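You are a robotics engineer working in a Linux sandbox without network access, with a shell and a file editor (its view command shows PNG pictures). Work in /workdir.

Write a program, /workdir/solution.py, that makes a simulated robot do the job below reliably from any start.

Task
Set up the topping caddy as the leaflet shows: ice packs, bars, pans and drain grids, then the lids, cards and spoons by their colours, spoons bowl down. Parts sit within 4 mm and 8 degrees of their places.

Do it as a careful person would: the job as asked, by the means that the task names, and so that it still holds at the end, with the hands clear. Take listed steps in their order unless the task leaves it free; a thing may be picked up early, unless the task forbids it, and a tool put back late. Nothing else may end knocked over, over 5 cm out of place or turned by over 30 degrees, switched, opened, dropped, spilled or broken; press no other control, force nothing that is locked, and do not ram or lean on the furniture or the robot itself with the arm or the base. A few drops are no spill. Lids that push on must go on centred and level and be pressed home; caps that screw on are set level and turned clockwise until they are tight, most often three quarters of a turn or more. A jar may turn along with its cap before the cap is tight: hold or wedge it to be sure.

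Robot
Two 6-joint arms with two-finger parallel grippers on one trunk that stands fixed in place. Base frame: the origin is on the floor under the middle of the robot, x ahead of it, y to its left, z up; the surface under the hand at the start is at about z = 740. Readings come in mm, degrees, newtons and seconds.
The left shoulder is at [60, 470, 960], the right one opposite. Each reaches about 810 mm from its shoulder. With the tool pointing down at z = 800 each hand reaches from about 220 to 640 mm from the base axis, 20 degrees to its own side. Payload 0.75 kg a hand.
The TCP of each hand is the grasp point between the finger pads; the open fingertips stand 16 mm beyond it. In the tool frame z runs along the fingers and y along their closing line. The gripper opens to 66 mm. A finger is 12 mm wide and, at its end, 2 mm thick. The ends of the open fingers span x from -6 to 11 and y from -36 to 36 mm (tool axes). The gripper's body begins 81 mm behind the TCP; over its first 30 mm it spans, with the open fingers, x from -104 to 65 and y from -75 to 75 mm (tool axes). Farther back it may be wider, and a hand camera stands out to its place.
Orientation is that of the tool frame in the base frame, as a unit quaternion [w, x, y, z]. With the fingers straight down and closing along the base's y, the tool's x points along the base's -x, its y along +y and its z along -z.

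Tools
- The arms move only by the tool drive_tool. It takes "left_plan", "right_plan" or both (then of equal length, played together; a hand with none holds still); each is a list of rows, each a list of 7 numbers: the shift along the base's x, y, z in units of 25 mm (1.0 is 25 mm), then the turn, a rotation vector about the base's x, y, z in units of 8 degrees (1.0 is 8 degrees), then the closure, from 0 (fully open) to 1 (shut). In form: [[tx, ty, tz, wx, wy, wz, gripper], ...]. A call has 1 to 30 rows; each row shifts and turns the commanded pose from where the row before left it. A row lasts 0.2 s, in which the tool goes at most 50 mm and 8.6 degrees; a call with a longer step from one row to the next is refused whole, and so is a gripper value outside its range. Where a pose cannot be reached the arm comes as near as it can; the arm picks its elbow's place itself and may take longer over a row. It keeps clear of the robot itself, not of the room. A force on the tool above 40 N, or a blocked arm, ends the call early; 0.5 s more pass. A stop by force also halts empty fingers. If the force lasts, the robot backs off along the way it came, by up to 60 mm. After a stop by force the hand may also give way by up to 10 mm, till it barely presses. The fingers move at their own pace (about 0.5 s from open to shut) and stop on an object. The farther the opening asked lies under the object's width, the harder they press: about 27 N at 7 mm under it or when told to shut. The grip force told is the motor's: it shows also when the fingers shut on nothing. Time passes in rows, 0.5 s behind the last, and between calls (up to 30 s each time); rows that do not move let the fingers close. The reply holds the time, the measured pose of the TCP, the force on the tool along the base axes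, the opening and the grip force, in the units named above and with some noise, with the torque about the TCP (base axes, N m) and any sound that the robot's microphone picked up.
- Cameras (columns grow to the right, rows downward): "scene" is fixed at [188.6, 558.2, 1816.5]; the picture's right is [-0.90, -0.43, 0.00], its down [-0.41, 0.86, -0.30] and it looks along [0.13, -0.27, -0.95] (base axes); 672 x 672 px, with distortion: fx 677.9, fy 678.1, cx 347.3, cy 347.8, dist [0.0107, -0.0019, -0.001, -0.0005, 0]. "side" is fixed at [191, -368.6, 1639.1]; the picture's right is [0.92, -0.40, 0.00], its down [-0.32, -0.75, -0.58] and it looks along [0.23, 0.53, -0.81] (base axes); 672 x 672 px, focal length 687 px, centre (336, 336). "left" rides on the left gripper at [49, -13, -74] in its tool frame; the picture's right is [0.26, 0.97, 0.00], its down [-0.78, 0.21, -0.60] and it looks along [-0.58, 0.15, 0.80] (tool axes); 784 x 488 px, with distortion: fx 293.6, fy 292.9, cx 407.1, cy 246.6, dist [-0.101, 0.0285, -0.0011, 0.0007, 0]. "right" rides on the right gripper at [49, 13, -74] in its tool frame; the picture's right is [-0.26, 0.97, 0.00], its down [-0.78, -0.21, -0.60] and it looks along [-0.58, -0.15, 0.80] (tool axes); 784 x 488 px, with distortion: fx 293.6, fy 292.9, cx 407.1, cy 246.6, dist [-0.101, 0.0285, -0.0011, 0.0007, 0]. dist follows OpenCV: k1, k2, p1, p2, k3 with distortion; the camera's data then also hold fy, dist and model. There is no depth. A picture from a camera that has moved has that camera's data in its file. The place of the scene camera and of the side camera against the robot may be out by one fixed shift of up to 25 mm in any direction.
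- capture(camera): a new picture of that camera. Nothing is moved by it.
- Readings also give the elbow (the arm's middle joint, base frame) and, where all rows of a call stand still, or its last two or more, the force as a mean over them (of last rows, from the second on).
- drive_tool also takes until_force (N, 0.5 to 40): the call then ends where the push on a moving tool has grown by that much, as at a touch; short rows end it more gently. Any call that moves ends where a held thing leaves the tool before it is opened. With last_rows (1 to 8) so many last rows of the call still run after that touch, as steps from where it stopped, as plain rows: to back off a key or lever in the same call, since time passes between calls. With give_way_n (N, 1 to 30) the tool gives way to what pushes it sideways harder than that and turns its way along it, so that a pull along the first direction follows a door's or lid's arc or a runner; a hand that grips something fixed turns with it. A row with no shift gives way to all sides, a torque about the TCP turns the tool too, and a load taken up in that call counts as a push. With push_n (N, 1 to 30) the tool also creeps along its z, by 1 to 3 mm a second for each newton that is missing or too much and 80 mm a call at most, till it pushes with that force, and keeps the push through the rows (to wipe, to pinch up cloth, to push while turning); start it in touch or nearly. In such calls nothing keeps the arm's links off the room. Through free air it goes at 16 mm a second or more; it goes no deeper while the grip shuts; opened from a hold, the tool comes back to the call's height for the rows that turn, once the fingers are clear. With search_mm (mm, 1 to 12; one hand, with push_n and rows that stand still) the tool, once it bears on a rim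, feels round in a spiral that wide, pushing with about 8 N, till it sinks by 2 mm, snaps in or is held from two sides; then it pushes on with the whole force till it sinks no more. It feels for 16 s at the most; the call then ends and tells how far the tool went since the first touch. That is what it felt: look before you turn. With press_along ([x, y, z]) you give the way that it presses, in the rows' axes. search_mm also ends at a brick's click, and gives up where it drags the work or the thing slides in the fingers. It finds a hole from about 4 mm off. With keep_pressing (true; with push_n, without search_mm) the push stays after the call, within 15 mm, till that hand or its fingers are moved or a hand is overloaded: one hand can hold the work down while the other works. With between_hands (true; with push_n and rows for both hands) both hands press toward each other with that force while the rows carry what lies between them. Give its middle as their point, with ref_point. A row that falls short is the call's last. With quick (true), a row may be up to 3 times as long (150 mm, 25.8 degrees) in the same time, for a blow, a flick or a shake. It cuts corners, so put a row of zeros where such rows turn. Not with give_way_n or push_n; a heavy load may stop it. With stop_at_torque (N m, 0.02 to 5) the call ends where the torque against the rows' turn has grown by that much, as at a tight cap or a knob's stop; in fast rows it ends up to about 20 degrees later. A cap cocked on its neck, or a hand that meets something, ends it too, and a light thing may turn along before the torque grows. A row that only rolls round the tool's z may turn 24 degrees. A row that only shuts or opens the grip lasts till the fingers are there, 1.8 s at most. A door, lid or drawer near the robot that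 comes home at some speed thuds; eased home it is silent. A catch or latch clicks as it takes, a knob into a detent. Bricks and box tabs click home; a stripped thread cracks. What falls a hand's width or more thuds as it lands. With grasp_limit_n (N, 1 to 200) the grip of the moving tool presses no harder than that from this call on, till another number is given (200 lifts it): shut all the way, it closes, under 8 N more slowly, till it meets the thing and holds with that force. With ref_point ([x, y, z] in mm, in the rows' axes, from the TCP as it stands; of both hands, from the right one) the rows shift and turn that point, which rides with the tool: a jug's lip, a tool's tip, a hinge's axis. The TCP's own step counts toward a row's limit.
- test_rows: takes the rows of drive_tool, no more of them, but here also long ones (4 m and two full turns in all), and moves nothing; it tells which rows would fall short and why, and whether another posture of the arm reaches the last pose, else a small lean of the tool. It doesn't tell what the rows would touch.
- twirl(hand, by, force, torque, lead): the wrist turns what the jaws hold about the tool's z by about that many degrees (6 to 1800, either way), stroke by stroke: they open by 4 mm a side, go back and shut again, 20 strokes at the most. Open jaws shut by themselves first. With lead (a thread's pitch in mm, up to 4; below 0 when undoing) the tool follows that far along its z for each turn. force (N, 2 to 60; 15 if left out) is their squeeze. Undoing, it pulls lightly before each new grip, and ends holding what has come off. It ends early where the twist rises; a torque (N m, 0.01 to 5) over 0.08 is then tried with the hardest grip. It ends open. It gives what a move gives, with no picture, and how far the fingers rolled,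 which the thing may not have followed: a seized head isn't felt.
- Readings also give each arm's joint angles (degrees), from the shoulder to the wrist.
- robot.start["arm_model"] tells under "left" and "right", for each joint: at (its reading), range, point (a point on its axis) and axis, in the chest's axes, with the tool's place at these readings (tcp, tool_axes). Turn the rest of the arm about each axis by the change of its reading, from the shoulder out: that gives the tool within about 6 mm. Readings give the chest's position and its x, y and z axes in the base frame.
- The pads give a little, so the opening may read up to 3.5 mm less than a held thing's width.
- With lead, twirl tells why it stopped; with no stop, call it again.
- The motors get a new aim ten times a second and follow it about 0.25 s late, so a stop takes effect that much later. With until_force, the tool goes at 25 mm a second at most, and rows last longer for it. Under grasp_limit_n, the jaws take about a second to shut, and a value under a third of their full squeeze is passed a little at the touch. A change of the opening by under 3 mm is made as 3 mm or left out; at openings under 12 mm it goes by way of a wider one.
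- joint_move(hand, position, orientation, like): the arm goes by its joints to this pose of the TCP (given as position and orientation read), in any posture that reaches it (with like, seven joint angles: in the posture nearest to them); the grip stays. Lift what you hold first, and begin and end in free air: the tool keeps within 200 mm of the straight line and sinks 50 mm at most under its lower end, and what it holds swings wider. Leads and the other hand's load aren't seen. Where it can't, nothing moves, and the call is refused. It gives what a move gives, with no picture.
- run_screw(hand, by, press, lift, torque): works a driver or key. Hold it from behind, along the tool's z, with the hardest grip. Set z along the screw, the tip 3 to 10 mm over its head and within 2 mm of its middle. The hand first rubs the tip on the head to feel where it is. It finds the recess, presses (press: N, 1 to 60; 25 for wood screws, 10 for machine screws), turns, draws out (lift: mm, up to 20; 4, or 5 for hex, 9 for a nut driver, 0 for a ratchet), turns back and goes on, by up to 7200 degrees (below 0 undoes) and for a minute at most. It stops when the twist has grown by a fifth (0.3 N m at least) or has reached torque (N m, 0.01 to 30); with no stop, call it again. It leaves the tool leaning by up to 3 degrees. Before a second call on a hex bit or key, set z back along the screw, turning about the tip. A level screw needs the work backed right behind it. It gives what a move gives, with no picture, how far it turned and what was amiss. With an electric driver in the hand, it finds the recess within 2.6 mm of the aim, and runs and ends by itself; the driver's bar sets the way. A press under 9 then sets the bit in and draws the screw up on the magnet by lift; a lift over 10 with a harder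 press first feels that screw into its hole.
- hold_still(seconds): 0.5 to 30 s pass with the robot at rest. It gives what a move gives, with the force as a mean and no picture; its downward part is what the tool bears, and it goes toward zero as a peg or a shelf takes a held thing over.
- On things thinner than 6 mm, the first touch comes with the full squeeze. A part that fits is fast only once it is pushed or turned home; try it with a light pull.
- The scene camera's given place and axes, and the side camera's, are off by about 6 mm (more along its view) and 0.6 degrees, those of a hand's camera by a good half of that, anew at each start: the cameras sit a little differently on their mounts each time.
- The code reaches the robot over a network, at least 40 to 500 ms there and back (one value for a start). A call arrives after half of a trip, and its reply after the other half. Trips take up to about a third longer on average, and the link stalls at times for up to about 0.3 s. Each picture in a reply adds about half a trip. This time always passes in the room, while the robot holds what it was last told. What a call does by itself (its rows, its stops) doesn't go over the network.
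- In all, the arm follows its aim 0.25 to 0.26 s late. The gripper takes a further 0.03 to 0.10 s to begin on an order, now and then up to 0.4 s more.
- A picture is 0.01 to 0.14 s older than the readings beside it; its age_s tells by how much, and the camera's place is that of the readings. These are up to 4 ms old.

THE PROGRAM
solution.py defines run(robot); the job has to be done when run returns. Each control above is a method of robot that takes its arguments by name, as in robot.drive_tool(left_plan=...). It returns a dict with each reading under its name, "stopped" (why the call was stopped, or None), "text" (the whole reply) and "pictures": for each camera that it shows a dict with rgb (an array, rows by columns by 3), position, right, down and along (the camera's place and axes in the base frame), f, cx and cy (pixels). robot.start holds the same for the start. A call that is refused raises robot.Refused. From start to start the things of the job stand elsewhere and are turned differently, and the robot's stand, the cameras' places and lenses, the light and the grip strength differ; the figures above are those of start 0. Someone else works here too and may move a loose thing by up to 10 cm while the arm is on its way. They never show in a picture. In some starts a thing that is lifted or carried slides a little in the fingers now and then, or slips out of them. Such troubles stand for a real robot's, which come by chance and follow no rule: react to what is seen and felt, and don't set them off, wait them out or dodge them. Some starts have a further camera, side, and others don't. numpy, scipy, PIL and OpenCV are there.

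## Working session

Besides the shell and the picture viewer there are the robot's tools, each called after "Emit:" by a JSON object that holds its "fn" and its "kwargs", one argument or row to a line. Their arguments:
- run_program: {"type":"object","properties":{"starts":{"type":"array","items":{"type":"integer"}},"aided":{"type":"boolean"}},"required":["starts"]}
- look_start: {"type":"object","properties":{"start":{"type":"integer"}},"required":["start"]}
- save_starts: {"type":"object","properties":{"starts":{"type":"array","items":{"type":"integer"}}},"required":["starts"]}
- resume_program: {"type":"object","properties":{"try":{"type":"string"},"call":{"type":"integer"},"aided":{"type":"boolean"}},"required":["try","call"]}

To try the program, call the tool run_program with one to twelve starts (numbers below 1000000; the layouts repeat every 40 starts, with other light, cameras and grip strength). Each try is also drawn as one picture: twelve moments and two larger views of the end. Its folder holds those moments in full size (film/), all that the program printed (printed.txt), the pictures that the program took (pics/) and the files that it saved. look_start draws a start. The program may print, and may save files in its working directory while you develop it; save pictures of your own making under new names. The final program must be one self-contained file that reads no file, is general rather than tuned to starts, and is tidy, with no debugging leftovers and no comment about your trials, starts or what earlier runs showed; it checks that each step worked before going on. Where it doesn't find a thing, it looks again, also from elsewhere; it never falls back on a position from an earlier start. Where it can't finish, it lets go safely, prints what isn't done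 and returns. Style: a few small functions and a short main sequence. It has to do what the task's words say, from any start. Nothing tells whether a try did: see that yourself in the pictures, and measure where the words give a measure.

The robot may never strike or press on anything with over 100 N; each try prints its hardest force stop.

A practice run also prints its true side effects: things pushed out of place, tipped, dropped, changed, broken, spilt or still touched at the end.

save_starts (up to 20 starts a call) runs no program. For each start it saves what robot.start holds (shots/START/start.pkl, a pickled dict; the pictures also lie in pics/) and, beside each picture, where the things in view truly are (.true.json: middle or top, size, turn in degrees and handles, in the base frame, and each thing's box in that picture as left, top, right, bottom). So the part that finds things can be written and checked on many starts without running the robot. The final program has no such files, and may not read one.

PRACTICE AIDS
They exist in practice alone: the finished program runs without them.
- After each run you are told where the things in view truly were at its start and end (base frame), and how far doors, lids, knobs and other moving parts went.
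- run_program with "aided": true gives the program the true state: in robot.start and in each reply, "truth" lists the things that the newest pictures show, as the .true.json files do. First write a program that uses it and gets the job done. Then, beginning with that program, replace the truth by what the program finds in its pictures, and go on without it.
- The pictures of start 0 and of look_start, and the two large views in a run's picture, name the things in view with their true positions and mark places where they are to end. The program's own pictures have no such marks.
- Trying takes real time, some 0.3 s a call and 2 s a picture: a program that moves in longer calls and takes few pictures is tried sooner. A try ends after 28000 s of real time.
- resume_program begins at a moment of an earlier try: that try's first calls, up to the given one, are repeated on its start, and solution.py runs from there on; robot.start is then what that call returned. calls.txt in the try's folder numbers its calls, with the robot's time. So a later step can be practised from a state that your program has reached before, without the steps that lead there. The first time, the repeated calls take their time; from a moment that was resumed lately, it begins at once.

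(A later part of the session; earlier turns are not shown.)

```bash
cd /workdir; cat src/h_hands.py
```

```text
# ---------------------------------------------------------------- handling things

ASIDE = np.array([(0, 0), (0, 0), (0, 1.8), (0, -1.8), (1.3, 0), (-1.3, 0), (0, 3.2), (0, -3.2)])
CORNER_PATH = (0, 3.5, 9, 14), (-1.8, -0.5, 2.3, 0)    # depths, and how far a leading corner is then to its side


def fit_load(arm, views, others):
    """How the load sits in the fingers: about as before, unless the views clearly say otherwise."""
    def fit_about(guess, spread):
        return fit(load, [view.seen_from(arm.mount) for view in views], guess, spread, others, PAD)

    load, others = arm.load, [replace(other, place=invert(arm.tool()) @ other.place) for other in others]
    near = fit_about(load.taken, (1.2, 0.4, 0.7, 0.8, 2.5, 0.8))
    fits = [fit_about(load.place, (4, 0.6, 4, 1.5, 12, 1.5))]
    if max(near.support, fits[0].support) < (0.8 if load.colour else SEEN):
        turns = range(-30, 31, 15) if others else range(-60, 61, 15)
        fits += [fit_about(PAD @ turned(y=turn) @ invert(PAD) @ load.place, (8, 1.5, 6, 3, 8, 3)) for turn in turns]
    far = max(fits, key=lambda found: found.evidence)
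    has_slid = far.support > SEEN and far.evidence > near.evidence + 6 + (0.02 if load.colour else 0.05) * near.count
    return far if has_slid else near, has_slid


def sight_load(table, arm, view, step=None, others=()):
    """Corrects how the load sits in the fingers; tells whether it may be there.

    In doubt the hand takes a step, if it may, and so sees the load against another background.
    """
    found, has_slid = fit_load(arm, [view], others)
    if step is not None and found.count > 25 and (found.support < SURE or has_slid and not arm.load.colour):
        tool = pose(step) @ arm.tool()
        room = clearance(table.relief(15), tool, hand_points(arm.gap, arm.load))
        other = look_from(table, arm, arm.nearest_joints(raised(tool, np.clip(22 - room, 0, 50))))
        found, has_slid = fit_load(arm, [other] if arm.load.colour else [view, other], others)
    is_seen = found.support > (0.6 if arm.load.colour else 0.5)
    if is_seen and found.count > 25:
        arm.load.place, arm.load.taken = found.place, found.place if has_slid else arm.load.taken
    return is_seen or found.count <= 25


def stand_off(table, tool):
    """A pose behind a grasp where the open hand is clear and can look."""
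    relief, points = table.relief(), hand_points(FULL_GAP)
    for distance in (55, 75, 95, 120):
        if clearance(relief, backed(tool, distance), points) > 10:
            break
    return backed(tool, distance)


def close_on(table, thing, place, offer):
    """Brings the fingers round a thing, and shuts them."""
    arm, tool, pads = offer.arm, place @ offer.tool, PAD[:3, 3]
    arm.settle(backed(tool, 12), pads, tool[:3, 2], first=offer.grasp.opening)
    short = arm.push_on(backed(tool, 12), 12 * tool[:3, 2], pads, 1.2)
    if short > 3.5 or np.linalg.norm(arm.miss(tool, pads)) > 6:
        arm.slide(backed(tool, 40))
        raise Trouble(f"the fingers met something at the {thing}")
    taken = invert(offer.grasp.held @ from_twist(offset(tool, arm.tool()) * (1, 0, 1, 0, 1, 0)))
    arm.grip(0)
    if arm.gap < SHUT or abs(arm.gap + 0.7 - offer.grasp.width) > 2.5 + offer.grasp.width / 30:
        release(table, arm, offer.grasp.width)
        raise Trouble(f"the fingers did not get a good hold of the {thing}")
    arm.load = Load(thing.shape, thing.colour, taken, thing=thing, taken=taken, width=offer.grasp.width)


def release(table, arm, width):
    """Stops pressing, opens the fingers and backs away."""
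    tool = arm.tool()
    arm.play([arm.joints] * 2, then=min(width + 11, FULL_GAP))
    arm.creep(backed(tool, 20), 8)
    arm.slide(stand_off(table, tool), then=FULL_GAP)


def let_go(table, arm):
    load, arm.load = arm.load, None
    load.thing.place = arm.tool() @ load.place
    release(table, arm, 30 if load.shape is SPOON else load.width)    # a spoon would follow a finger


def take(table, thing, offer):
    """Looks at a thing from two sides and grips it, unless it lies otherwise than was planned for."""
    arm, before = offer.arm, thing.place
    behind = arm.nearest_joints(stand_off(table, thing.place @ offer.tool))
    aside = best_viewpoint(table, arm, thing, [arm.tool(behind) @ arm.mount])
    views = [look_from(table, arm, joints) for joints in (aside, behind)]
    measure(table, arm, thing, views)
    found = fit(thing, views[1:], thing.place, (0.6, 0.6, 0.3, 0.3, 0.3, 0.5), table.placed(thing), middle_of(thing))
    if found.support < 0.4:
        raise Trouble(f"the {thing} is not seen from close by")
    if abs(offset(before, found.place)).max() > 5:
        return
    if np.linalg.norm(offset(arm.tool(behind), arm.tool())) > 12:
        travel(table, arm, behind)
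    close_on(table, thing, found.place, offer)
    thing.place = None


def lift(table, arm):
    thing, tool = arm.load.thing, arm.tool()
    arm.creep(raised(tool, 30), 12)
    if not sight_load(table, arm, arm.look(), 30 * UP):
        arm.creep(tool)
        let_go(table, arm)
        raise Trouble(f"the {thing} did not come along")


def tool_over(arm, goal, height):
    """The tool's pose with its load some way up from a goal."""
    return pose(goal.way * height) @ goal.place @ invert(arm.load.place)


def height_over(arm, goal):
    """By how much the load's highest corner is still short of a goal."""
    points = corners(arm.load.shape.bounds)
    return ((carry(arm.tool() @ arm.load.place, points) - carry(goal.place, points)) @ goal.way).max()


def hover(table, arm, goal):
    """Carries the load to above its goal and looks at it."""
    before, above = arm.load.place, arm.nearest_joints(tool_over(arm, goal, goal.depth + HOVER))
    view, along = look_from(table, arm, above), table.caddy.place[:3, 0]
    aside = 75 * along * np.sign(along @ (arm.shoulder - arm.tool()[:3, 3]))    # off the lid of its own colour
    sight_load(table, arm, view, 30 * UP + aside * bool(arm.load.colour))
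    if abs(offset(before, arm.load.place)).max() > 8:
        raise Trouble(f"the {arm.load} has slid in the fingers")
    if np.linalg.norm(offset(arm.tool(), arm.tool(above))[:3]) > 45:
        travel(table, arm, above)
    return view


def lower(table, arm, goal, wiggle=0.0):
    """Lowers the load to its goal, wiggling it past the rim; tells whether it got there.

    A corner that leads is drawn to the end of the slot, so that the other one comes clear.
    """
    foot, home = carry(arm.load.place, arm.load.shape.bounds.mean(0)), tool_over(arm, goal, 0)
    heights = [goal.depth + 2, goal.depth - 3.5, *np.arange(goal.depth - 9, 4, -12), -goal.press]
    spots = [goal.way * height + goal.lead * np.interp(goal.depth - height, *CORNER_PATH) for height in heights]
    arm.settle(pose(spots[0]) @ home, foot, -goal.way)
    for (before, spot), height in zip(itertools.pairwise(spots), heights[1:]):
        slack = 4.5 - min(height, 0)
        if arm.push_on(pose(before) @ home, spot - before, foot, slack, wiggle * (before is spots[0])) > slack:
            return False
    if arm.load.colour:    # a grey load does not stand out enough in there
        sight_load(table, arm, arm.look(), others=table.placed())
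    return height_over(arm, goal) < max(goal.depth / 3, 3.5)


def put_down(table, offer):
    hover(table, offer.arm, offer.goal)
    lower(table, offer.arm, offer.goal)
    let_go(table, offer.arm)


def seat(table, slot, offer):
    """Puts the load into its slot; where it has caught before, a little to one side."""
    arm = offer.arm
    if not sight_caddy(table, arm, hover(table, arm, offer.goal)):
        make_sure_of_caddy(table, arm)
        hover(table, arm, offer.goal)
    goal = min(slot.goals(table), key=lambda goal: np.linalg.norm(offset(goal.place, offer.goal.place)))
    aside = table.caddy.place[:3, :2] @ ASIDE[arm.load.catches]
    wiggle = 2.5 if slot.shape in (BAR, LID, CARD) or slot.thing.setbacks else 0
    if not lower(table, arm, replace(goal, place=pose(aside) @ goal.place), wiggle):
        arm.load.catches += 1
        arm.creep(raised(arm.tool(), goal.depth + 20), 10)
        raise Trouble(f"the {slot.thing} did not go in")
    let_go(table, arm)
    slot.thing.place, slot.checked = slot.place(table) if slot.shape in (CARD, SPOON) else goal.place, False


def straighten(table, slot, offer):
    """Sets a spoon upright without taking it out of its sheath."""
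    sight_caddy(table, offer.arm, offer.arm.look())
    lower(table, offer.arm, replace(slot.goals(table)[0], depth=10))
    let_go(table, offer.arm)
    slot.thing.place, slot.checked = slot.place(table), False


def hand_over(table, offer):
    """Passes the load to the other hand in the air."""
    giver, taking, load = offer.arm, offer.taker, offer.arm.load
    taker, tool = taking.arm, offer.goal.place @ invert(load.place)
    waiting = pose(apart(taker, giver)) @ backed(offer.goal.place @ taking.tool, 70)
    way, hand = route(table, taker, taker.nearest_joints(waiting)), hand_points(FULL_GAP)
    if min(cdist(carry(taker.tool(joints), hand), carry(giver.tool(), hand)).min() for joints in way) < 70:
        park(table, giver)
    taker.follow(way, first=FULL_GAP)
    travel(table, giver, giver.nearest_joints(pose(apart(giver, taker)) @ tool))
    giver.slide(tool)
    sight_load(table, giver, giver.look())
    place = giver.tool() @ load.place
    taker.slide(backed(place @ taking.tool, 45))
    found = fit(load, [taker.look()], place, (2, 2, 2, 1.5, 1.5, 1.5), frame=place @ taking.tool @ PAD)
    close_on(table, load.thing, found.place if found.support > 0.4 else place, taking)
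    giver.load = None
    giver.grip(min(load.width + 18, FULL_GAP))
    giver.slide(backed(tool, 70))
    sight_load(table, taker, taker.look(), apart(taker, giver) / 3)


def set_down(table, arm):
    """Leaves the load on a free spot, however it is turned."""
    places, tool = RANDOM.permutation(resting_places(table, arm.load.thing))[:3000], arm.tool()
    points = carry(tool @ arm.load.place, corners(arm.load.shape.bounds))
    tools = np.array([pose(place[:3, 3] - (*points.mean(0)[:2], points[:, 2].min())) @ tool for place in places])
    costs = tool_costs(table.relief(), arm, tools, FULL_GAP, 20) + np.linalg.norm((tools - tool)[:, :3, 3], axis=1) / 100
    if np.isinf(costs.min()):
        raise Trouble(f"there is nowhere to leave the {arm.load}")
    put_down(table, Offer(0, arm, goal=Goal(tools[costs.argmin()] @ arm.load.place)))


def ways_to_nudge(table, arms, thing):
    """Arms, tool poses and steps that draw a thing into the open and within reach, with their costs."""
    crowd, relief, middle = table.relief(12, thing), table.relief(0, thing), middle_of(thing)[:3, 3]
    points, front = carry(thing.place, outline_points(corners(thing.shape.bounds), 10)), table.extent()[0, 0]
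    above = middle + np.arange(60, -30, -1)[:, None] * UP
    local = carry(invert(thing.place), above)
    spot = above[np.argmax(hidden(local, local[0], thing.shape.blocks, 0))]
    for arm, yaw in itertools.product(arms, range(0, 360, 30)):
        step = 25 * rotation((0, 0, yaw))[0]
        tools = pose(spot) @ turned(z=arm.bearing(spot)) @ ATTITUDES @ pose((-PAD[0, 3], 0, -TIP))
        costs = sum(tool_costs(relief, arm, pose(shift + 4 * UP) @ tools, 0, 20) for shift in (0, step))
        costs += 16 * (1 + tools[:, 2, 2])
        crowding = (heights_at(crowd, points + step) + np.maximum(front - (points + step)[:, 0], 0)).mean()
        too_far = max(np.linalg.norm(middle + step - nearest_arm(arms, middle).shoulder) - 660, 0)
        yield costs.min() + 3 * crowding + too_far, arm, tools[costs.argmin()], step


def nudge(table, arms, thing):
    """Draws along a thing that the fingers cannot get round, with their tips on it."""
    cost, arm, tool, step = min(ways_to_nudge(table, arms, thing), key=lambda way: way[0])
    if np.isinf(cost):
        raise Trouble(f"no hand gets at the {thing}")
    clear_way(table, arms, arm)
    travel(table, arm, arm.nearest_joints(raised(tool, 30)), then=1)
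    arm.settle(raised(tool, 6), PAD[:3, 3], -UP)
    arm.push_on(raised(tool, 6), -12 * UP, PAD[:3, 3], 2)
    arm.go_on(arm.tool(), step - UP, PAD[:3, 3], 0)
    arm.slide(raised(arm.tool(), 50), then=FULL_GAP)
    thing.place = pose(step) @ thing.place
    measure(table, arm, thing, [arm.look()])


def slide_caddy(table, arms, step):
    """Slides the caddy by an empty sheath: by one that is in line, so that it turns little."""
    def price(offer):
        tool = caddy.place @ offer.tool
        lever = np.linalg.norm(np.cross(tool[:3, 3] - caddy.place[:3, 3], unit(step))[2])
        return offer.cost + lever / 40 + strain(offer.arm.joints_for(pose(step) @ tool))

    caddy = table.caddy
    offer = min(ways_to_take(table, arms, caddy), key=price, default=None)
    if offer is None:
        raise Trouble("no hand gets at the caddy")
    arm = offer.arm
    clear_way(table, arms, arm)
    if not sight_caddy(table, arm, look_from(table, arm, arm.nearest_joints(stand_off(table, caddy.place @ offer.tool)))):
        return make_sure_of_caddy(table, arm)
    close_on(table, caddy, caddy.place, offer)
    arm.load, before = None, middle_of(caddy)
    table.draws.append(step)
    arm.go_on(arm.tool(), step, PAD[:3, 3])
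    table.move_caddy(pose(step) @ caddy.place)
    release(table, arm, offer.grasp.width)
    table.move_caddy(seek_caddy(table, arm))
    table.draws[-1] = (middle_of(caddy) - before)[:3, 3]


def free_steps(table):
    """The steps that the caddy can make without meeting anything or leaving the table."""
    relief, front = table.relief(4, table.caddy, *table.contents()), table.extent()[0, 0] - 30
    rim = carry(table.caddy.place, ring(122, 101, 0)[:, :3] + CADDY.bounds.mean(0))
    steps = [length * rotation((0, 0, yaw))[0] for length in (15, 28, 42) for yaw in range(0, 360, 10)]
    steps = [step for step in steps if heights_at(relief, rim + step).max() < TABLE + 1 and (rim + step)[:, 0].min() > front]
    if not steps:
        raise Trouble("the caddy is hemmed in")
    return steps


def draw_caddy_near(table, arms, slot):
    """Slides the caddy a little way toward the arm that has to reach a slot on its far side."""
    far = slot.place(table)[:3, 3]
    shoulder = nearest_arm(arms, far).shoulder
    slide_caddy(table, arms, min(free_steps(table), key=lambda step: np.linalg.norm(far + step - shoulder)))


def push_caddy_back(table, arms):
    """Brings the caddy back to near where it stood."""
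    for _ in range(3):
        moved = sum(table.draws, np.zeros(3))
        if np.linalg.norm(moved) > 45:
            try:
                slide_caddy(table, arms, min(free_steps(table), key=lambda step: np.linalg.norm(moved + step)))
            except Trouble as trouble:
                print(trouble)
```

```bash
cd /workdir; cat src/f_plan.py
```

```text
# ---------------------------------------------------------------- grasps and places

@dataclass(eq=False)
class Grasp:
    held: np.ndarray            # the tool in the thing's axes once the jaws have squared it up
    width: float
    cost: float = 0.0
    tools: np.ndarray = None    # the tool, more or less askew, as the fingers shut
    skews: np.ndarray = None    # what each of these costs

    @property
    def opening(self):
        return min(self.width + 11, FULL_GAP)


def grasps(pinches, width, shifts=(0,), most_lean=40, rolls=(0,), twists=(0,), cost=0, blind=0):
    """Ways to pinch a thing. A pinch has z along the fingers and y along their closing line.

    Shifts go toward the camera's side, so that it sees the thing's end; the first is the best.
    Blind is the cost of a lean that hides the thing behind the fingers.
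    """
    skews = list(itertools.product(rolls, twists))
    turns = np.array([turned(z=twist) @ turned(x=roll) for roll, twist in skews])
    found, costs = [], (np.array(skews) ** 2).sum(1) / 50
    for pinch, flip, shift, lean in itertools.product(pinches, (0, 180), shifts, range(-most_lean, most_lean + 1, 5)):
        middle, tip = pinch @ turned(z=flip) @ pose((shift, 0, 0)), turned(y=lean) @ invert(PAD)
        price = cost + (lean / 25) ** 2 + abs(shift - shifts[0]) / 15 + blind * (lean > 5)
        found.append(Grasp(middle @ tip, width, price, middle @ turns @ tip, costs))
    return found


def across_x(*point, swing=0):
    return pose(point, (0, 0, 90)) @ DOWN @ turned(y=swing)


def across_y(*point, swing=0):
    return pose(point) @ DOWN @ turned(y=swing)


SOME, BOTH = (0, -6, 6, -12, 12), (-1, 1)
SPOON_END, CARD_FACES = pose((0, 46, 5), (90, 0, 0)), [across_x(0, 0, 20, swing=s * 90) for s in BOTH]
GRASPS = {    # those with a cost are for things that have fallen over
    ICE: grasps([across_x(0, 0, 12)], 50, (6, -12, 22, -30, 34), 45, SOME, (0, -10, 10, -20, 20))
    + grasps([pose((s * 15, 0, 10), (0, s * 90, 0)) @ across_x(0, 0, 0) for s in BOTH], 20, cost=3),
    BAR: grasps([across_x(0, 0, 8.5)], 12, (18, 5, 30, 42, 54), 40, SOME),
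    PAN: grasps([across_y(0, s * 56.15, 47.3) for s in BOTH], 2.7, (0,), 45, SOME)
    + grasps([across_x(s * 33.65, 0, 47.3) for s in BOTH], 2.7, (0, -25, 25), 55, cost=2)
    + grasps([across_x(0, 0, 14, swing=180)], 59, cost=3),
    GRID: grasps([across_y(0, 0, 19)], 5, (0,), 50, SOME, (0, -10, 10))
    + grasps([across_x(0, 0, 4.5, swing=swing) for swing in (0, 180)], 49, (0, -25, 25), cost=3),
    LID: grasps([across_x(0, 0, 21)], 12, (11, 0, -11), 50, SOME)
    + grasps([across_y(0, 0, 21)], 40, most_lean=50, cost=3)
    + grasps([across_x(0, 0, 1.5, swing=180)], 62, (0, -25, 25), 15, cost=3),
    CARD: grasps([across_y(0, 0, 30)], 3, (0, -15, 15), 55, (*SOME, -18, 18))
    + grasps([across_y(0, 0, 6, swing=180), *(across_y(s * 19, 0, 9, swing=s * 90) for s in BOTH)], 3, most_lean=55, cost=3)
    + grasps([face @ pose((0, 0, -2.8)) for face in CARD_FACES], 50, (-8, 8), 60, cost=3)
    + grasps([face @ pose((0, 0, -4.4)) for face in CARD_FACES], 50, (-8, 8), 60, cost=5)
    + grasps([face @ pose((0, 0, -3.4), (0, 0, 90)) for face in CARD_FACES], 40, (-12, 12), 60, cost=5),
    SPOON: grasps([across_x(0, -5, 6.5), across_x(0, -5, 3, swing=180)], 12, (0, -15, 15), 35, SOME)
    + grasps([SPOON_END], 5, most_lean=65, cost=0.2, blind=1)
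    + grasps([SPOON_END @ turned(z=90)], 12, most_lean=65, blind=1)}
CADDY_GRASPS = grasps([across_x(lane, 79, 65) for lane in LANES.values()], 35, most_lean=0, rolls=SOME)


@dataclass(eq=False)
class Goal:
    """Where a thing is let go of. It gets there down a way of some depth."""
    place: np.ndarray
    depth: float = 5.0
    way: np.ndarray = field(default_factory=UP.copy)
    cost: float = 0.0
    press: float = 1.5    # how far beyond it the hand aims
    lead: np.ndarray = 0  # toward the corner that goes in first


HOVER = 22    # how far above the way in a load is looked at
CARD_WAYS = ((0, 9, 0), (6, 9, 0), (12, 0, 8), (17, 0, 10))    # lean, tilt, and how far up it then stays


def card_goal(place, depth, lean, tilt, high):
    """A card that leans in its slot, or is tilted so that it goes in by one corner. Let go, it drops level."""
    leaning, side = place @ pose((0, 0, 8 + high / 2), (lean, 0, 0)) @ pose((0, 0, high / 2 - 8)), np.sign(tilt)
    tilted = leaning @ pose((24 * side, 0, 0), (0, tilt, 0)) @ pose((-25 * side, 0, 0))
    return Goal(tilted, depth - high, leaning[:3, 2], abs(lean) / 4, lead=side * place[:3, 0])


def spoon_seat(foot, lean):
    """A spoon in its sheath, with its foot some way out from the middle and leaning outward."""
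    return pose((0, 74.1 + foot, 12), (-lean, 0, 0)) @ pose((0, 0, 62.5), (90, 0, 0)) @ pose((0, 0, -4.5))


@dataclass(eq=False)
class Slot:
    """A place in the caddy, and the thing that has been chosen for it."""
    shape: Shape
    lane: float
    seat: np.ndarray
    depth: float
    colour: str = None
    pan: "Slot" = None      # the slot of the pan that it goes in or on
    thing: Thing = None
    checked: bool = False   # whether it has been looked at since it was filled,
    done: bool = False      # and found well

    def place(self, table):
        return table.caddy.place @ pose((self.lane, 0, 0)) @ self.seat

    def error(self, table):
        """How far the middle of the thing is from its place, and how it is turned."""
        middle, place = pose(self.shape.bounds.mean(0)), self.place(table)
        return min((offset(place @ middle, self.thing.place @ turned(z=turn) @ middle) for turn in self.shape.turns),
                   key=lambda error: abs(error[5]))

    def goals(self, table):
        """The ways in. A lid or a grid comes in where its pan is.

        A spoon stays upright if the back of its bowl bears on the sheath.
        """
        place = self.place(table)
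        x, y, *_, yaw = self.pan.error(table) if self.pan else (0, -3.6 * (self.shape is SPOON), 0)
        way = table.caddy.place[:3, :3] @ unit(np.array([x, y, self.depth]))
        if self.shape is SPOON:
            return [Goal(place @ invert(self.seat) @ spoon_seat(-y, -1.5), self.depth, way, press=4)]
        if self.shape is not CARD:
            return [Goal(place @ turned(z=turn + yaw), self.depth, way) for turn in self.shape.turns]
        ways = {(a * lean, b * tilt, high) for lean, tilt, high in CARD_WAYS for a in BOTH for b in BOTH}
        return [card_goal(place @ turned(z=turn), self.depth, *way) for turn in self.shape.turns for way in ways]


def all_slots():
    """The places that the leaflet shows, in the order of its steps."""
    pans = [Slot(PAN, lane, pose((0, 0, 34)), 36) for lane in LANES.values()]
    return [*(Slot(ICE, lane, pose((0, 0, 12)), 58, "blue") for lane in (-50, 50)),
            *(Slot(BAR, lane, pose((0, 0, 58)), 12) for lane in (-38, 38)),
            *pans,
            *(Slot(GRID, pan.lane, pose((0, 0, 37)), 36, None, pan) for pan in pans),
            *(Slot(LID, pan.lane, pose((0, 0, 76)), 8, colour, pan) for colour, pan in zip(LANES, pans)),
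            *(Slot(CARD, lane, pose((0, -96.1, 12)), 14, colour) for colour, lane in LANES.items()),
            *(Slot(SPOON, lane, spoon_seat(1, 0), 58, colour) for colour, lane in LANES.items())]


def resting_places(table, thing):
    """Poses where a thing would lie level and firm, clear of all that stands higher."""
    relief, half = table.relief(0, thing), thing.shape.bounds[1, :2]
    highest, firm = cv2.dilate(relief, np.ones((9, 9), np.uint8)), cv2.erode(relief, np.ones((4, 4), np.uint8))
    floor, area = level_grid(np.c_[-half, half + 1], 0, 3).reshape(-1, 3), table.extent()
    angles = np.radians(np.arange(0, 360, 45))
    sides, places = (floor[:, :2] / half) @ [np.cos(angles), np.sin(angles)] > 0.45, []
    for yaw, middles in itertools.product(range(0, 180, 15), level_grid(area - ((0, 60), (0, 0)), 0, 10)):
        points = middles[:, None] + carry(turned(z=yaw), floor)
        top = heights_at(highest, points).max(1)
        rests = ((heights_at(firm, points) > top[:, None] - 1.2) @ sides).all(1) & (points[..., 0] > area[0, 0]).all(1)
        places += [pose((x, y, z), (0, 0, yaw + turn)) for (x, y, _), z in zip(middles[rests], top[rests])
                   for turn in (0, 180) if z < TABLE + 90]
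    return np.array(places).reshape(-1, 4, 4)


# ---------------------------------------------------------------- planning

@dataclass(eq=False)
class Offer:
    """An arm with a grasp, what it costs so far, and where it is to be used."""
    cost: float
    arm: Arm = None
    grasp: Grasp = None
    tool: np.ndarray = None     # the tool in the thing's axes as the fingers shut
    goal: Goal = None
    step: str = "seat"          # what is done at the goal
    taker: "Offer" = None


def cheapest(offers):
    return min(offers, key=lambda offer: offer.cost, default=Offer(np.inf))


def possible(offers):
    return sorted((offer for offer in offers if np.isfinite(offer.cost)), key=lambda offer: offer.cost)


def tool_costs(relief, arm, tools, opening, lift):
    """What tool poses cost an arm that must also rise by lift and back away from them."""
    costs = strain(arm.joints_for(np.array([tools, raised(tools, lift), backed(tools, 55)]))).max(0)
    reached = np.isfinite(costs)
    if reached.any():
        shut = both_fingers(FINGER_POINTS, max(opening - 11, 0))
        room = clearance(relief, tools[reached], np.vstack([hand_points(opening), *shut]))
        costs[reached] += np.where(room < -1.5, np.inf, 2.5 * np.exp(-np.maximum(room, -2) / 2.5))
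    return costs


def ways_to_take(table, arms, thing):
    """The grasps that reach a thing. After setbacks, others than the best get their turn."""
    relief, offers = table.relief(0, thing), []
    for arm, grasp in itertools.product(arms, GRASPS.get(thing.shape, CADDY_GRASPS)):
        costs = tool_costs(relief, arm, thing.place @ grasp.tools, grasp.opening, 20) + grasp.skews
        whim = RANDOM.uniform(0, thing.setbacks)
        offers.append(Offer(costs.min() + grasp.cost + whim, arm, grasp, grasp.tools[costs.argmin()]))
    return possible(offers)


def grips(arms, shape):
    """All the ways to hold a kind of thing."""
    return possible(Offer(grasp.cost, arm, grasp, grasp.held) for arm in arms for grasp in GRASPS[shape])


def ways_to_seat(table, slot, offers):
    goals, relief, seated = slot.goals(table), table.relief(0, slot.thing), []
    places, prices = np.array([goal.place for goal in goals]), [goal.cost for goal in goals]
    rim = carry(table.caddy.place, CADDY.marks[::4, :3])
    for offer in offers:
        tools = places @ offer.grasp.held
        costs = tool_costs(relief, offer.arm, tools, offer.grasp.opening, slot.depth + 10) + prices
        costs += 25 * (slot.shape is CARD and offer.grasp.width > 10)    # held by its edges, it seldom goes in
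        for reached in np.flatnonzero(np.isfinite(costs)):
            costs[reached] += 2.5 * np.exp(-offer.arm.sees(raised(tools[reached], slot.depth + HOVER), rim).mean() / 0.08)
        seated.append(replace(offer, cost=offer.cost + costs.min(), goal=goals[costs.argmin()]))
    return possible(seated)


def relay(table, thing, givers, takers):
    """The best way to put a thing down where a hand that can seat it may take it."""
    if thing.shape in (CARD, SPOON) or not takers:
        return Offer(np.inf)
    places, relief = resting_places(table, thing), table.relief(0, thing)
    near = [np.min([np.linalg.norm(places[:, :2, 3] - offer.arm.shoulder[:2], axis=1) for offer in offers], 0)
            for offers in (givers, takers)]
    places = places[np.maximum(*near) < 720]
    places = places[RANDOM.permutation(len(places))[:500]]
    if not len(places):
        return Offer(np.inf)
    give, take = (np.array([offer.cost + tool_costs(relief, offer.arm, places @ offer.grasp.held, offer.grasp.opening, 20)
                            for offer in offers[:150]]) for offers in (givers, takers))
    costs = 3 + give.min(0) + take.min(0) + 3 * (places[:, 2, 3] > TRAY_FLOOR + 2)
    costs += np.maximum(410 - places[:, 0, 3], 0) / 30    # away from the table's edge
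    best = costs.argmin()
    return replace(givers[give[:, best].argmin()], cost=costs[best], goal=Goal(places[best]), step="put down")


def hands_apart(first, second):
    """How near two grippers come to each other on one thing."""
    a, b = (carry(grasp.held, hand_points(grasp.opening)) for grasp in (first, second))
    return cdist(a, b).min()


@functools.cache
def held_out(arm):
    """Tool poses between the two arms that are easy for one of them, and their costs."""
    turns = np.array([turned(z=yaw) @ turned(y=-lean) @ turned(z=spin) @ DOWN
                      for yaw in range(0, 360, 20) for lean in range(10, 111, 20) for spin in range(0, 360, 20)])
    tools = np.vstack([pose((x, y, TABLE + z)) @ turns
                       for x in (390, 440, 490) for y in (-130, -40, 50) for z in (100, 150, 210)])
    costs = strain(arm.joints_for(np.array([tools, backed(tools, 70)]))).max(0) + (tools[:, 2, 3] - TABLE) / 100
    return tools[costs < 4], costs[costs < 4]


def apart(giver, taker):
    """How far to its own side each hand waits before they meet."""
    return 70 * unit(giver.shoulder - taker.shoulder)


def meeting(relief, thing, giver, taker):
    """Where one hand can best hold out a thing for the other."""
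    tools, costs = held_out(giver.arm)
    places = tools @ invert(giver.grasp.held)
    tools = places @ taker.grasp.held
    costs = costs + strain(taker.arm.joints_for(np.array([tools, backed(tools, 70)]))).max(0)
    costs += RANDOM.uniform(0, thing.setbacks, len(costs))
    order = np.argsort(costs)[:300]
    costs, places = costs[order], places[order]
    for offer, other in ((giver, taker), (taker, giver)):
        hand = carry(offer.grasp.held, np.vstack([hand_points(FULL_GAP)[::3], BODY_POINTS[::3] - 70 * UP]))
        points = np.vstack([outline_points(corners(thing.shape.bounds), 25), hand])
        room = clearance(relief, np.array([places, pose(apart(offer.arm, other.arm)) @ places]), points).min(0)
        costs[room < 22] = np.inf
    return replace(giver, cost=costs.min(), goal=Goal(places[costs.argmin()]), step="hand over", taker=taker)


def passing(table, thing, givers, takers):
    """The best way to pass a thing from one hand to the other in the air."""
    relief, offers = table.relief(15, thing), []
    pairs = [(giver, taker) for giver in givers[:40] for taker in takers[:150] if giver.arm is not taker.arm]
    for giver, taker in sorted(pairs, key=lambda pair: pair[0].cost + pair[1].cost)[:1500]:
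        cost, room = 4 + giver.cost + taker.cost, hands_apart(giver.grasp, taker.grasp)
        if len(offers) == 80 or cost + 2.5 > cheapest(offers).cost:
            break
        if room > 12:
            offers.append(meeting(relief, thing, giver, taker))
            offers[-1].cost += cost + 40 / room
    return cheapest(offers)


def plan(table, arms, slot, givers):
    """The best next step toward its slot for a thing that a hand holds, or may take."""
    best = cheapest(ways_to_seat(table, slot, givers))
    if best.cost > 6 and givers:
        takers = ways_to_seat(table, slot, grips(arms, slot.shape))
        best = cheapest([best, relay(table, slot.thing, givers, takers), passing(table, slot.thing, givers, takers)])
        if best.cost > 24:    # it may go to the other hand and come back
            between = [replace(grip, cost=grip.cost + 8) for grip in grips(arms, slot.shape) if any(
                grip.arm is not taker.arm and hands_apart(grip.grasp, taker.grasp) > 13 for taker in takers[:4])]
            best = cheapest([best, passing(table, slot.thing, givers, between)])
    return best
```

```bash
cd /workdir; cat src/d_arm.py src/e_table.py
```

```text
# ---------------------------------------------------------------- the arms

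UPPER_ARM, FOREARM, HAND, SHOULDER_BEND = 305.94, 300.0, 200.0, 11.31
LOWEST, HIGHEST = np.array([-100, -60, 22, -150, 14, -172]), np.array([100, 69, 150, 150, 122, 172])
FULL_GAP, SHUT = 66.0, 0.8
DOWN = turned(y=180)


class Trouble(Exception):
    """A step did not go as it should."""


class DeadEnd(Exception):
    """The job cannot be finished."""


def reading_pose(reply, side):
    w, *axis = reply[side + "_orientation"]
    angle = np.degrees(2 * np.arctan2(np.linalg.norm(axis), w))
    return pose(reply[side + "_position"], angle * unit(np.array(axis)))


def strain(joints):
    """How awkward postures are: endless beyond the joints' limits."""
    spare = np.minimum(joints - LOWEST, HIGHEST - joints)
    cost = 3 * np.exp(-spare / (5, 2, 5, 20, 8, 6)).sum(-1) + (joints[..., 5] / 200) ** 2
    return np.where((spare > 0).all(-1), cost, np.inf)


def backed(tool, distance):
    return tool @ pose((0, 0, -distance))


def step_between(start, end):
    """The shift and the turn from one pose to another, in base axes."""
    return np.r_[end[:3, 3] - start[:3, 3], to_twist(end @ invert(start))[3:]]


def stepped(start, step):
    return pose(start[:3, 3] + step[:3], rotation(step[3:]) @ start[:3, :3])


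def limited(step, shift, turn):
    return step / max(1, np.linalg.norm(step[:3]) / shift, np.linalg.norm(step[3:]) / turn)


@dataclass(eq=False)
class Load(Thing):
    """A thing in the fingers, placed in tool axes."""
    thing: Thing = None
    taken: np.ndarray = None    # how it was taken, or where it has slid to
    width: float = 0.0
    catches: int = 0            # how often it has caught on the way into its slot


class Arm:
    """One arm with its gripper and camera. Joints are as read; poses are the true ones."""

    def __init__(self, robot, side):
        self.robot, self.side = robot, side
        model, chest = robot.start["arm_model"][side], np.round(robot.start["chest position"])
        self.shoulder = chest + model["point"][1]
        self.error = np.zeros(6)        # true joint angles less the readings
        self.flange = pose()            # where the fingers truly sit on the wrist
        self.lens = robot.start["pictures"][side]
        self.nominal_mount = invert(pose(chest + model["tcp"], squared_up(model["tool_axes"]))) @ camera_pose(self.lens)
        self.mount = self.nominal_mount
        self.push = np.zeros(6)         # which way each joint was last driven
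        self.opening = FULL_GAP
        self.load = None
        self.read(robot.start)
        self.aim = self.command(self.joints)    # where the robot's command is believed to stand

    def read(self, reply):
        self.joints = self.inverse(reading_pose(reply, self.side))
        self.gap, self.force = reply[self.side + "_finger_gap"], np.array(reply[self.side + "_contact_force"])

    def forward(self, joints):
        heading = rotation((0, 0, joints[0]))
        upper = heading @ rotation((0, joints[1] + SHOULDER_BEND, 0))
        fore = heading @ rotation((0, joints[1] + joints[2], 0))
        tool = fore @ rotation((0, 0, joints[3])) @ rotation((0, joints[4], 0)) @ rotation((0, 0, joints[5]))
        return pose(self.shoulder + UPPER_ARM * upper[:, 2] + FOREARM * fore[:, 2] + HAND * tool[:, 2], tool)

    def inverse(self, places):
        x, y, z = np.moveaxis(places[..., :3, 3] - HAND * places[..., :3, 2] - self.shoulder, -1, 0)
        span = np.sqrt(x * x + y * y + z * z)
        heading, slope = np.arctan2(y, x), np.arctan2(np.hypot(x, y), z)
        upper, fore = (np.arccos(np.clip((a * a + span * span - b * b) / (2 * a * span), -1, 1))
                       for a, b in ((UPPER_ARM, FOREARM), (FOREARM, UPPER_ARM)))
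        side = np.stack([-np.sin(heading), np.cos(heading), 0 * heading], -1)
        along = np.sin(slope + fore)[..., None] * np.cross(side, UP) + np.cos(slope + fore)[..., None] * UP
        rest = np.stack([np.cross(side, along), side, along], -2) @ places[..., :3, :3]
        angles = [heading, slope - upper, upper + fore, np.arctan2(rest[..., 1, 2], rest[..., 0, 2]),
                  np.arccos(np.clip(rest[..., 2, 2], -1, 1)), np.arctan2(rest[..., 2, 1], -rest[..., 2, 0])]
        return np.degrees(np.stack(angles, -1)) + (0, -SHOULDER_BEND, SHOULDER_BEND, 0, 0, 0)

    def tool(self, joints=None):
        return self.forward((self.joints if joints is None else joints) + self.error) @ self.flange

    def joints_for(self, tools):
        return self.inverse(tools @ invert(self.flange)) - self.error

    def nearest_joints(self, tool):
        """Joints for a pose; one that is too far away is drawn in toward the shoulder."""
        inward = unit((self.shoulder - tool[:3, 3]) * (1, 1, 0))
        joints = self.joints_for(np.array([pose(inward * step) @ tool for step in np.arange(0, 120, 0.5)]))
        within = (joints[:, 2] > LOWEST[2] - 1) & (joints[:, 1] < HIGHEST[1] + 0.5)
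        return np.clip(joints[np.argmax(within)], LOWEST - 1, HIGHEST + 1)

    def bearing(self, point):
        return np.degrees(np.arctan2(point[1] - self.shoulder[1], point[0] - self.shoulder[0]))

    def over(self, heading, radius, height, lean=0.0):
        """A pose that points down, placed by its bearing and distance from the shoulder."""
        return pose((*self.shoulder[:2], TABLE + height), (0, 0, heading)) @ pose((radius, 0, 0), (0, 180 - lean, 0))

    def view(self, data):
        fingers = [carry(invert(self.mount), finger)
                   for piece in FINGER_PIECES for finger in both_fingers(piece, self.gap)]
        return View(data, self.tool() @ self.mount, fingers, self.joints)

    def sees(self, tool, points):
        """Which of some points are in the camera's picture beyond the fingertips, with the tool at a pose."""
        x, y, z = carry(invert(tool @ self.mount), points).T
        return (abs(x) < 1.2 * z) & (y > -0.8 * z) & (y < 0.1 * z)

    def look(self):
        data = self.robot.capture(camera=self.side)["pictures"][self.side]
        self.joints = self.inverse(camera_pose(data) @ invert(self.nominal_mount))
        return self.view(data)

    def command(self, joints):
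        """The pose to ask for, so that weight and friction leave the joints at some angles."""
        upper, fore = np.sin(np.radians([joints[1] + SHOULDER_BEND, joints[1] + joints[2]]))
        weight = np.array([0, -0.9 * upper - 0.5 * fore, -0.55 * fore, 0, 0, 0])
        friction = np.array([0.12, 0.5 + 0.47 * upper, 0.37, 0.12, 0.12, 0.12])
        return self.forward(joints + weight + self.push * friction)

    def learn(self):
        """Corrects where the command is believed to stand, by where the arm has come to rest."""
        step = step_between(self.aim, self.command(self.joints))
        step[3:] *= np.linalg.norm(step[3:]) > 0.7
        self.aim = stepped(self.aim, limited(step / 2, 5, 1))

    def row_to(self, aim, opening):
        step = limited(step_between(self.aim, aim), 49, 8.4)
        self.aim, self.opening = stepped(self.aim, step), opening
        return [*map(float, step / (25, 25, 25, 8, 8, 8)), float(1 - opening / FULL_GAP)]

    def drive(self, aims, openings):
        """Sends the command through some poses, one row each."""
        steps = list(zip(aims, openings))
        for first in range(0, len(steps), 30):
            rows = [self.row_to(*step) for step in steps[first:first + 30]]
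            reply = self.robot.drive_tool(**{self.side + "_plan": rows})
            self.read(reply)
            asked = self.aim
            if reply["stopped"] or "out of reach" in reply["text"]:
                self.push *= not reply["stopped"]
                self.aim = self.command(self.joints)
            if self.load and (self.gap < SHUT or "left the tool" in reply["text"]):
                raise Trouble(f"the {self.lose()} slipped out of the {self.side} hand")
            if reply["stopped"] or np.linalg.norm((self.aim - asked)[:3, 3]) > 12:
                raise Trouble(f"the {self.side} arm did not get through: {reply['stopped'] or 'out of reach'}")

    def lose(self):
        """Gives up the load for lost below the hand."""
        thing, middle = self.load.thing, carry(self.tool() @ self.load.place, self.load.shape.bounds.mean(0))
        thing.near, self.load = np.r_[middle[:2], TRAY_FLOOR], None
        return thing

    def grip(self, opening):
        self.drive([self.aim] * 3, [opening] * 3)

    def paced(self, path, speed):
        """Joint angles along a path, some mm apart and closer at both ends."""
        path = np.vstack([self.joints, path])
        tools = [self.forward(joints) for joints in path]
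        steps = np.array([offset(a, b) for a, b in zip(tools, tools[1:])]).reshape(-1, 2, 3)
        run = np.r_[0, np.cumsum((np.linalg.norm(steps, axis=2) / (speed, 7.5)).max(1) + 1e-6)]
        pace = np.r_[0.3, 0.7, np.ones(int(run[-1])), 0.7, 0.3]
        return np.stack([np.interp(np.cumsum(pace) / pace.sum() * run[-1], run, column) for column in path.T], 1)

    def play(self, rows, first=None, then=None):
        """Moves through joint angles, one row each, with the fingers set first or afterwards."""
        aims, last = [self.aim] * (2 if first else 0), self.joints
        for joints in rows:
            moved = abs(joints - last) > 0.1
            self.push, last = np.where(moved, np.sign(joints - last), self.push), np.where(moved, joints, last)
            aims.append(self.command(joints))
        self.drive(aims + aims[-1:] * 3, [first or self.opening] * (len(aims) + 1) + [then or first or self.opening] * 2)

    def follow(self, path, speed=35, **fingers):
        """Moves along joint angles through free air. Held up near their end, it backs off."""
        rows = self.paced(path, speed)
        self.play(rows, **fingers)
        if np.linalg.norm(offset(self.tool(), self.tool(path[-1]))[:3]) > 18:
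            self.play(rows[:-6:-1])
            self.aim = self.command(self.joints)
            raise Trouble(f"the {self.side} arm is held up")
        self.learn()

    def line_to(self, tool, start=None):
        """Joints along the straight way to a pose."""
        start = self.tool() if start is None else start
        way = offset(start, tool)
        shares = np.linspace(0, 1, 2 + int(np.linalg.norm(way[:3]) / 8))[1:]
        return np.array([self.nearest_joints(start @ from_twist(share * way)) for share in shares])

    def slide(self, tool, speed=18, **fingers):
        self.follow(self.line_to(tool), speed, **fingers)

    def creep(self, tool, speed=7):
        """Moves slowly and straight, where the hand may touch something."""
        self.play(self.paced(self.line_to(tool), speed))

    def miss(self, tool, point):
        """The way from a point that rides on the tool to where a pose puts it."""
        return carry(tool, point) - carry(self.tool(), point)

    def go_on(self, tool, step, point, gain=0.4, wiggle=0.0):
        """Steps on from about a pose, making up for part of the miss at a point.

        The wrist may wiggle the fingers in circles of some mm on the way: it has the least friction.
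        """
        before, onward = self.command(self.joints), self.nearest_joints(pose(step) @ tool) - self.joints
        self.push = np.where(abs(onward) > 0.35, np.sign(onward), self.push)
        wrist = backed(stepped(self.aim, step_between(before, self.command(self.joints))), HAND)
        step, aims = step + gain * self.miss(tool, point), []
        for share in np.linspace(0, 1, 29 if wiggle else 2 + int(np.linalg.norm(step) / 5))[1:]:
            sway = np.degrees(wiggle / HAND) * np.sin(np.pi * share ** 1.4) ** 0.6 * np.exp(22j * share)
            sunk = pose(step * share ** (0.55 if wiggle else 1))
            aims.append(backed(sunk @ wrist @ turned(sway.real, sway.imag), -HAND))
        self.drive(aims + aims[-1:] * 2, [self.opening] * (len(aims) + 2))

    def push_on(self, tool, step, point, slack, wiggle=0.0):
        """Steps on, and again while only friction holds it back; gives how far short it stays."""
        self.go_on(tool, step, point, wiggle=wiggle)
        tool, way = pose(step) @ tool, unit(step)
        for firm in (6, 5):
            if self.miss(tool, point) @ way > slack and self.force @ -way < firm:
                self.go_on(tool, 0.01 * way, point, 0.7)
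        return self.miss(tool, point) @ way

    def settle(self, tool, point, way, **fingers):
        """Runs up to a pose. Each joint comes in as it will go on, so its friction stays the same."""
        goal = self.nearest_joints(tool)
        onward = goal - self.nearest_joints(pose(-12 * way) @ tool)
        onward = np.copysign(np.maximum(abs(onward), (0.5, 0.9, 0.9, 0, 0, 0)), onward)
        run_up = (backed(self.tool(goal - onward), HAND) - backed(self.tool(goal), HAND))[:3, 3]
        far, near, nearer = (pose(share * run_up) @ tool for share in (1.4, 0.7, 0.3))
        rows = self.paced(self.line_to(far), 18)
        self.play(np.vstack([rows, np.linspace(rows[-1], self.nearest_joints(near), 4)]), **fingers)
        self.go_on(near, -0.4 * run_up, point, 0.85)
        self.go_on(nearer, -0.3 * run_up, point, 0.5)


# ---------------------------------------------------------------- calibration

LIKELY_ERRORS = np.array([1.5, 0.6, 0.6, 4, 2, 4, 0.8, 0.8, 0.8, 0.3, 0.3, 0.3])


def find_mount(arm):
    """Finds where the hand's camera sits from how it sees the fingers."""
    view = View(arm.look().data, arm.nominal_mount)
    found = fit(Thing(fingers_shape(arm.gap)), [view], pose(), (3, 3, 3, 0.4, 0.4, 0.4), frame=view.place)
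    if found.support > 0.55:
        arm.mount = invert(found.place) @ arm.nominal_mount
    return found.support > 0.55


class Sighting:
    """Where a camera saw a thing that stands level at a known height."""

    def __init__(self, arm, view, thing, height, found):
        self.arm, self.joints, self.thing, self.height = arm, view.joints, thing, height
        self.in_tool = arm.mount @ invert(view.place) @ found.place
        spread = 3 * np.linalg.inv(found.certainty + 1e-3 * np.eye(6)) + np.diag([0.2, 0.2, 0.3, 0.05, 0.05, 0.04]) ** 2
        self.weight = np.linalg.cholesky(np.linalg.inv(spread)).T

    def misfit(self):
        return self.weight @ offset(self.arm.tool(self.joints) @ self.in_tool, self.thing.place)


def solve_errors(arms, sightings):
    """Sets the arms' joint errors and the things' places so that the sightings agree; tells whether they do."""
    heights = {sighting.thing: sighting.height for sighting in sightings}

    def misfit(values):
        for arm, own in zip(arms, values[:24].reshape(2, 12) * LIKELY_ERRORS):
            arm.error, arm.flange = own[:6], from_twist(own[6:])
        for (thing, height), (x, y, yaw) in zip(heights.items(), values[24:].reshape(-1, 3)):
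            thing.place = pose((x, y, height), (0, 0, yaw))
        return np.concatenate([values[:24], *(sighting.misfit() for sighting in sightings)])

    values = np.concatenate([*(np.r_[arm.error, to_twist(arm.flange)] / LIKELY_ERRORS for arm in arms),
                             *([*thing.place[:2, 3], yaw_of(thing.place)] for thing in heights)])
    for caution in (0, 0.2, 0.4, 0.4):
        now = misfit(values)
        gains = np.stack([misfit(values + 0.01 * step) - now for step in np.eye(len(values))], 1) / 0.01
        trust = 1 / np.sqrt(1 + (caution * now) ** 2)
        values -= np.linalg.lstsq(gains * trust[:, None], now * trust, rcond=None)[0]
    return abs(misfit(values)).max() < 7


# ---------------------------------------------------------------- what stands on the table

MAP_CORNER, MAP_SIZE = np.array([0, -800]), (1700, 1000)
STAND_FRONT, STAND_TOP = 195, 835    # the robot's own stand
PAD = pose((2.6, 0, 11))    # the middle of the pads, in tool axes


def outline_points(vertices, step):
    """Points along all the lines between some vertices."""
    lines = [line(a, b, step)[:, :3] for a, b in itertools.combinations(vertices, 2)]
    return np.vstack([vertices, *lines])


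FINGER_POINTS = np.vstack([outline_points(FINGER_PIECES[0], 12), *FINGER_PIECES[1:]])
BODY_POINTS = np.array([(x, y, -81) for x in np.linspace(-104, 65, 9) for y in np.linspace(-75, 75, 9)
                        if abs(x) < 45 or abs(y) < 40]
                       + [(x, y, z) for x in (35, 65) for y in (-30, 0, 30) for z in (-66, -111)]
                       + [(-104, y, -150) for y in (-40, 0, 40)]
                       + [(x, y, -HAND) for x in (-30, 30) for y in (-30, 30)])


def hand_points(gap, load=None):
    """Points on a gripper and on what it holds, in tool axes."""
    points = [*both_fingers(FINGER_POINTS, gap), BODY_POINTS]
    if load:
        points.append(carry(load.place, outline_points(corners(load.shape.bounds), 15)))
    return np.vstack(points)


def heights_at(relief, points):
    cells = np.clip(np.rint(points[..., :2] - MAP_CORNER), 0, (MAP_SIZE[1] - 1, MAP_SIZE[0] - 1)).astype(int)
    return relief[cells[..., 1], cells[..., 0]]


def clearance(relief, tools, points):
    """How far above the relief points stay that ride on a tool, or on each of many."""
    points = points @ np.swapaxes(tools[..., :3, :3], -1, -2) + tools[..., None, :3, 3]
    return (points[..., 2] - heights_at(relief, points)).min(-1)


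def levelled(place, height):
    return pose((*place[:2, 3], height), (0, 0, yaw_of(place)))


def overlap(a, b):
    """The share of the smaller thing's footprint that lies on the other's."""
    def footprint(thing):
        return cv2.convexHull(carry(thing.place, corners(thing.shape.bounds))[:, :2].astype(np.float32))
    a, b = footprint(a), footprint(b)
    return cv2.intersectConvexConvex(a, b)[0] / min(cv2.contourArea(a), cv2.contourArea(b))


class Table:
    """The things whose places are known."""

    def __init__(self):
        self.caddy = Thing(CADDY)
        self.things = [self.caddy]
        self.draws = []    # the steps by which the hands have moved the caddy

    def placed(self, *but):
        return [thing for thing in self.things if thing.place is not None and thing not in but]

    def of_kind(self, shape, colour=None):
        return [thing for thing in self.things if thing.shape is shape and thing.colour == colour]

    def contents(self):
        """What is in the caddy, or on it."""
        def is_inside(thing):
            middle = carry(invert(self.caddy.place) @ thing.place, thing.shape.bounds.mean(0))
            return (abs(middle - CADDY.bounds.mean(0))[:2] < (122, 101)).all()
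        return [thing for thing in self.placed(self.caddy) if is_inside(thing)]

    def move_caddy(self, place):
        """Takes a new pose for the caddy and all that is in it."""
        change = place @ invert(self.caddy.place)
        for thing in self.contents():
            thing.place = change @ thing.place
        self.caddy.place = place

    def extent(self):
        """The part of the table that the trays and the caddy span: rows x and y."""
        points = np.vstack([carry(thing.place, corners(thing.shape.bounds))
                            for thing in self.placed() if thing.shape in (TRAY, CADDY)])
        return np.array([points.min(0), points.max(0)]).T[:2]

    def relief(self, margin=0, *but):
        """The height of the highest thing within a margin of each square mm."""
        relief = np.full(MAP_SIZE, TABLE, np.float32)
        places = [(thing, thing.lost_at if thing.place is None else thing.place) for thing in self.things if thing not in but]
        blocks = [carry(place, corners(block)) for thing, place in places if place is not None for block in thing.shape.blocks]
        for block in sorted(blocks, key=lambda block: block[:, 2].max()):
            hull = cv2.convexHull(np.rint(16 * (block[:, :2] - MAP_CORNER)).astype(np.int32))
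            cv2.fillConvexPoly(relief, hull, float(block[:, 2].max()), shift=4)
        if self.of_kind(TRAY):    # the leaflet leans back behind the middle of the table
            x, y = (corner + np.arange(size) for corner, size in zip(MAP_CORNER, MAP_SIZE[::-1]))
            foot = max(carry(thing.place, corners(thing.shape.bounds))[:, 0].max() for thing in self.placed()) + 25
            foot += 150 * (abs(y - self.extent()[1].mean()) > 290)
            np.maximum(relief, TABLE + 2.5 * (np.float32(x) - np.float32(foot)[:, None]), out=relief)
        else:
            np.maximum(relief, TABLE + 90, out=relief)
        relief[:, :STAND_FRONT - MAP_CORNER[0]] = STAND_TOP
        return cv2.dilate(relief, np.ones((2 * margin + 1,) * 2, np.uint8)) if margin else relief


def route(table, arm, goal):
    """Joints that lead up, across and down to a posture, clear of all that is known. A load is kept low."""
    relief = np.maximum(table.relief(15), TABLE + (30 if arm.load else 40))
    points, ends = hand_points(max(arm.gap, arm.opening), arm.load), (arm.tool(), arm.tool(goal))
    levels = min(tool[2, 3] for tool in ends) + np.arange(0, 300, 15)
    up, down = (np.array([arm.nearest_joints(raised(tool, max(level - tool[2, 3], 0))) for level in levels]) for tool in ends)
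    columns = np.linspace(up, down, 3 + int(abs(up - down)[:8].max() / 3))
    clear = np.array([clearance(relief, np.array([arm.tool(joints) for joints in column]), points) > 20 for column in columns])
    lowest, index = np.where(clear.any(1), clear.argmax(1), len(levels) - 1), np.arange(len(columns))
    chosen = (lowest - bool(arm.load) * abs(index[:, None] - index)).max(1)
    return np.vstack([up[:chosen[0]], columns[index, chosen], down[:chosen[-1]][::-1], goal])


def travel(table, arm, goal, **options):
    arm.follow(route(table, arm, goal), **options)


def park(table, arm):
    goal = arm.joints_for(arm.over(np.sign(arm.shoulder[1]) * 10, 280, 240))
    if abs(goal - arm.joints).max() > 8:
        travel(table, arm, goal)


ATTITUDES = np.array([turned(roll, -lean) @ turned(z=spin) @ DOWN for lean in range(-30, 61, 10)
                      for roll in range(-45, 46, 15) for spin in range(-180, 180, 20)])


def viewpoints(table, arm, target, distance, like):
    """Postures that look at a point, each from another side, and their costs.

    The cheapest come first: those at about a distance, with the tool turned like a given pose.
    """
    sight = arm.mount[:3, :3] @ unit(np.array([0, -0.35, 1]))
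    extra = np.repeat([0, 30, 60, 100, 150, 220], len(ATTITUDES))
    tools = np.tile(turned(z=arm.bearing(target)) @ ATTITUDES, (6, 1, 1))
    aimed = arm.mount[:3, 3] + (distance + extra)[:, None] * sight
    tools[:, :3, 3] = target - np.einsum("nij,nj->ni", tools[:, :3, :3], aimed)
    joints = arm.joints_for(tools)
    turn = np.degrees(np.arccos(np.clip((tools[:, :3, :3] * like[:3, :3]).sum((1, 2)) / 2 - 0.5, -1, 1)))
    costs = strain(joints) + extra / 40 + turn / 40
    order = np.argsort(costs)[:min(np.isfinite(costs).sum(), 1500)]
    order = order[clearance(table.relief(15), tools[order], hand_points(FULL_GAP, arm.load)[::2]) > 22]
    if not len(order):
        raise Trouble(f"the {arm.side} hand cannot look at {target.round()}")
    sides = np.rint((tools[order, :3, :3] @ sight)[:, :2] / 0.25)
    order = order[np.sort(np.unique(sides, axis=0, return_index=True)[1])]
    return joints[order], costs[order]


def look_from(table, arm, joints):
    travel(table, arm, joints, first=None if arm.load else FULL_GAP)
    return arm.look()


def look_toward(table, arm, target, distance, lean, roll, spin):
    """Takes a picture of a point, with the tool turned about as asked."""
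    like = turned(z=arm.bearing(target)) @ turned(roll, -lean) @ turned(z=spin) @ DOWN
    return look_from(table, arm, viewpoints(table, arm, target, distance, like)[0][0])
```

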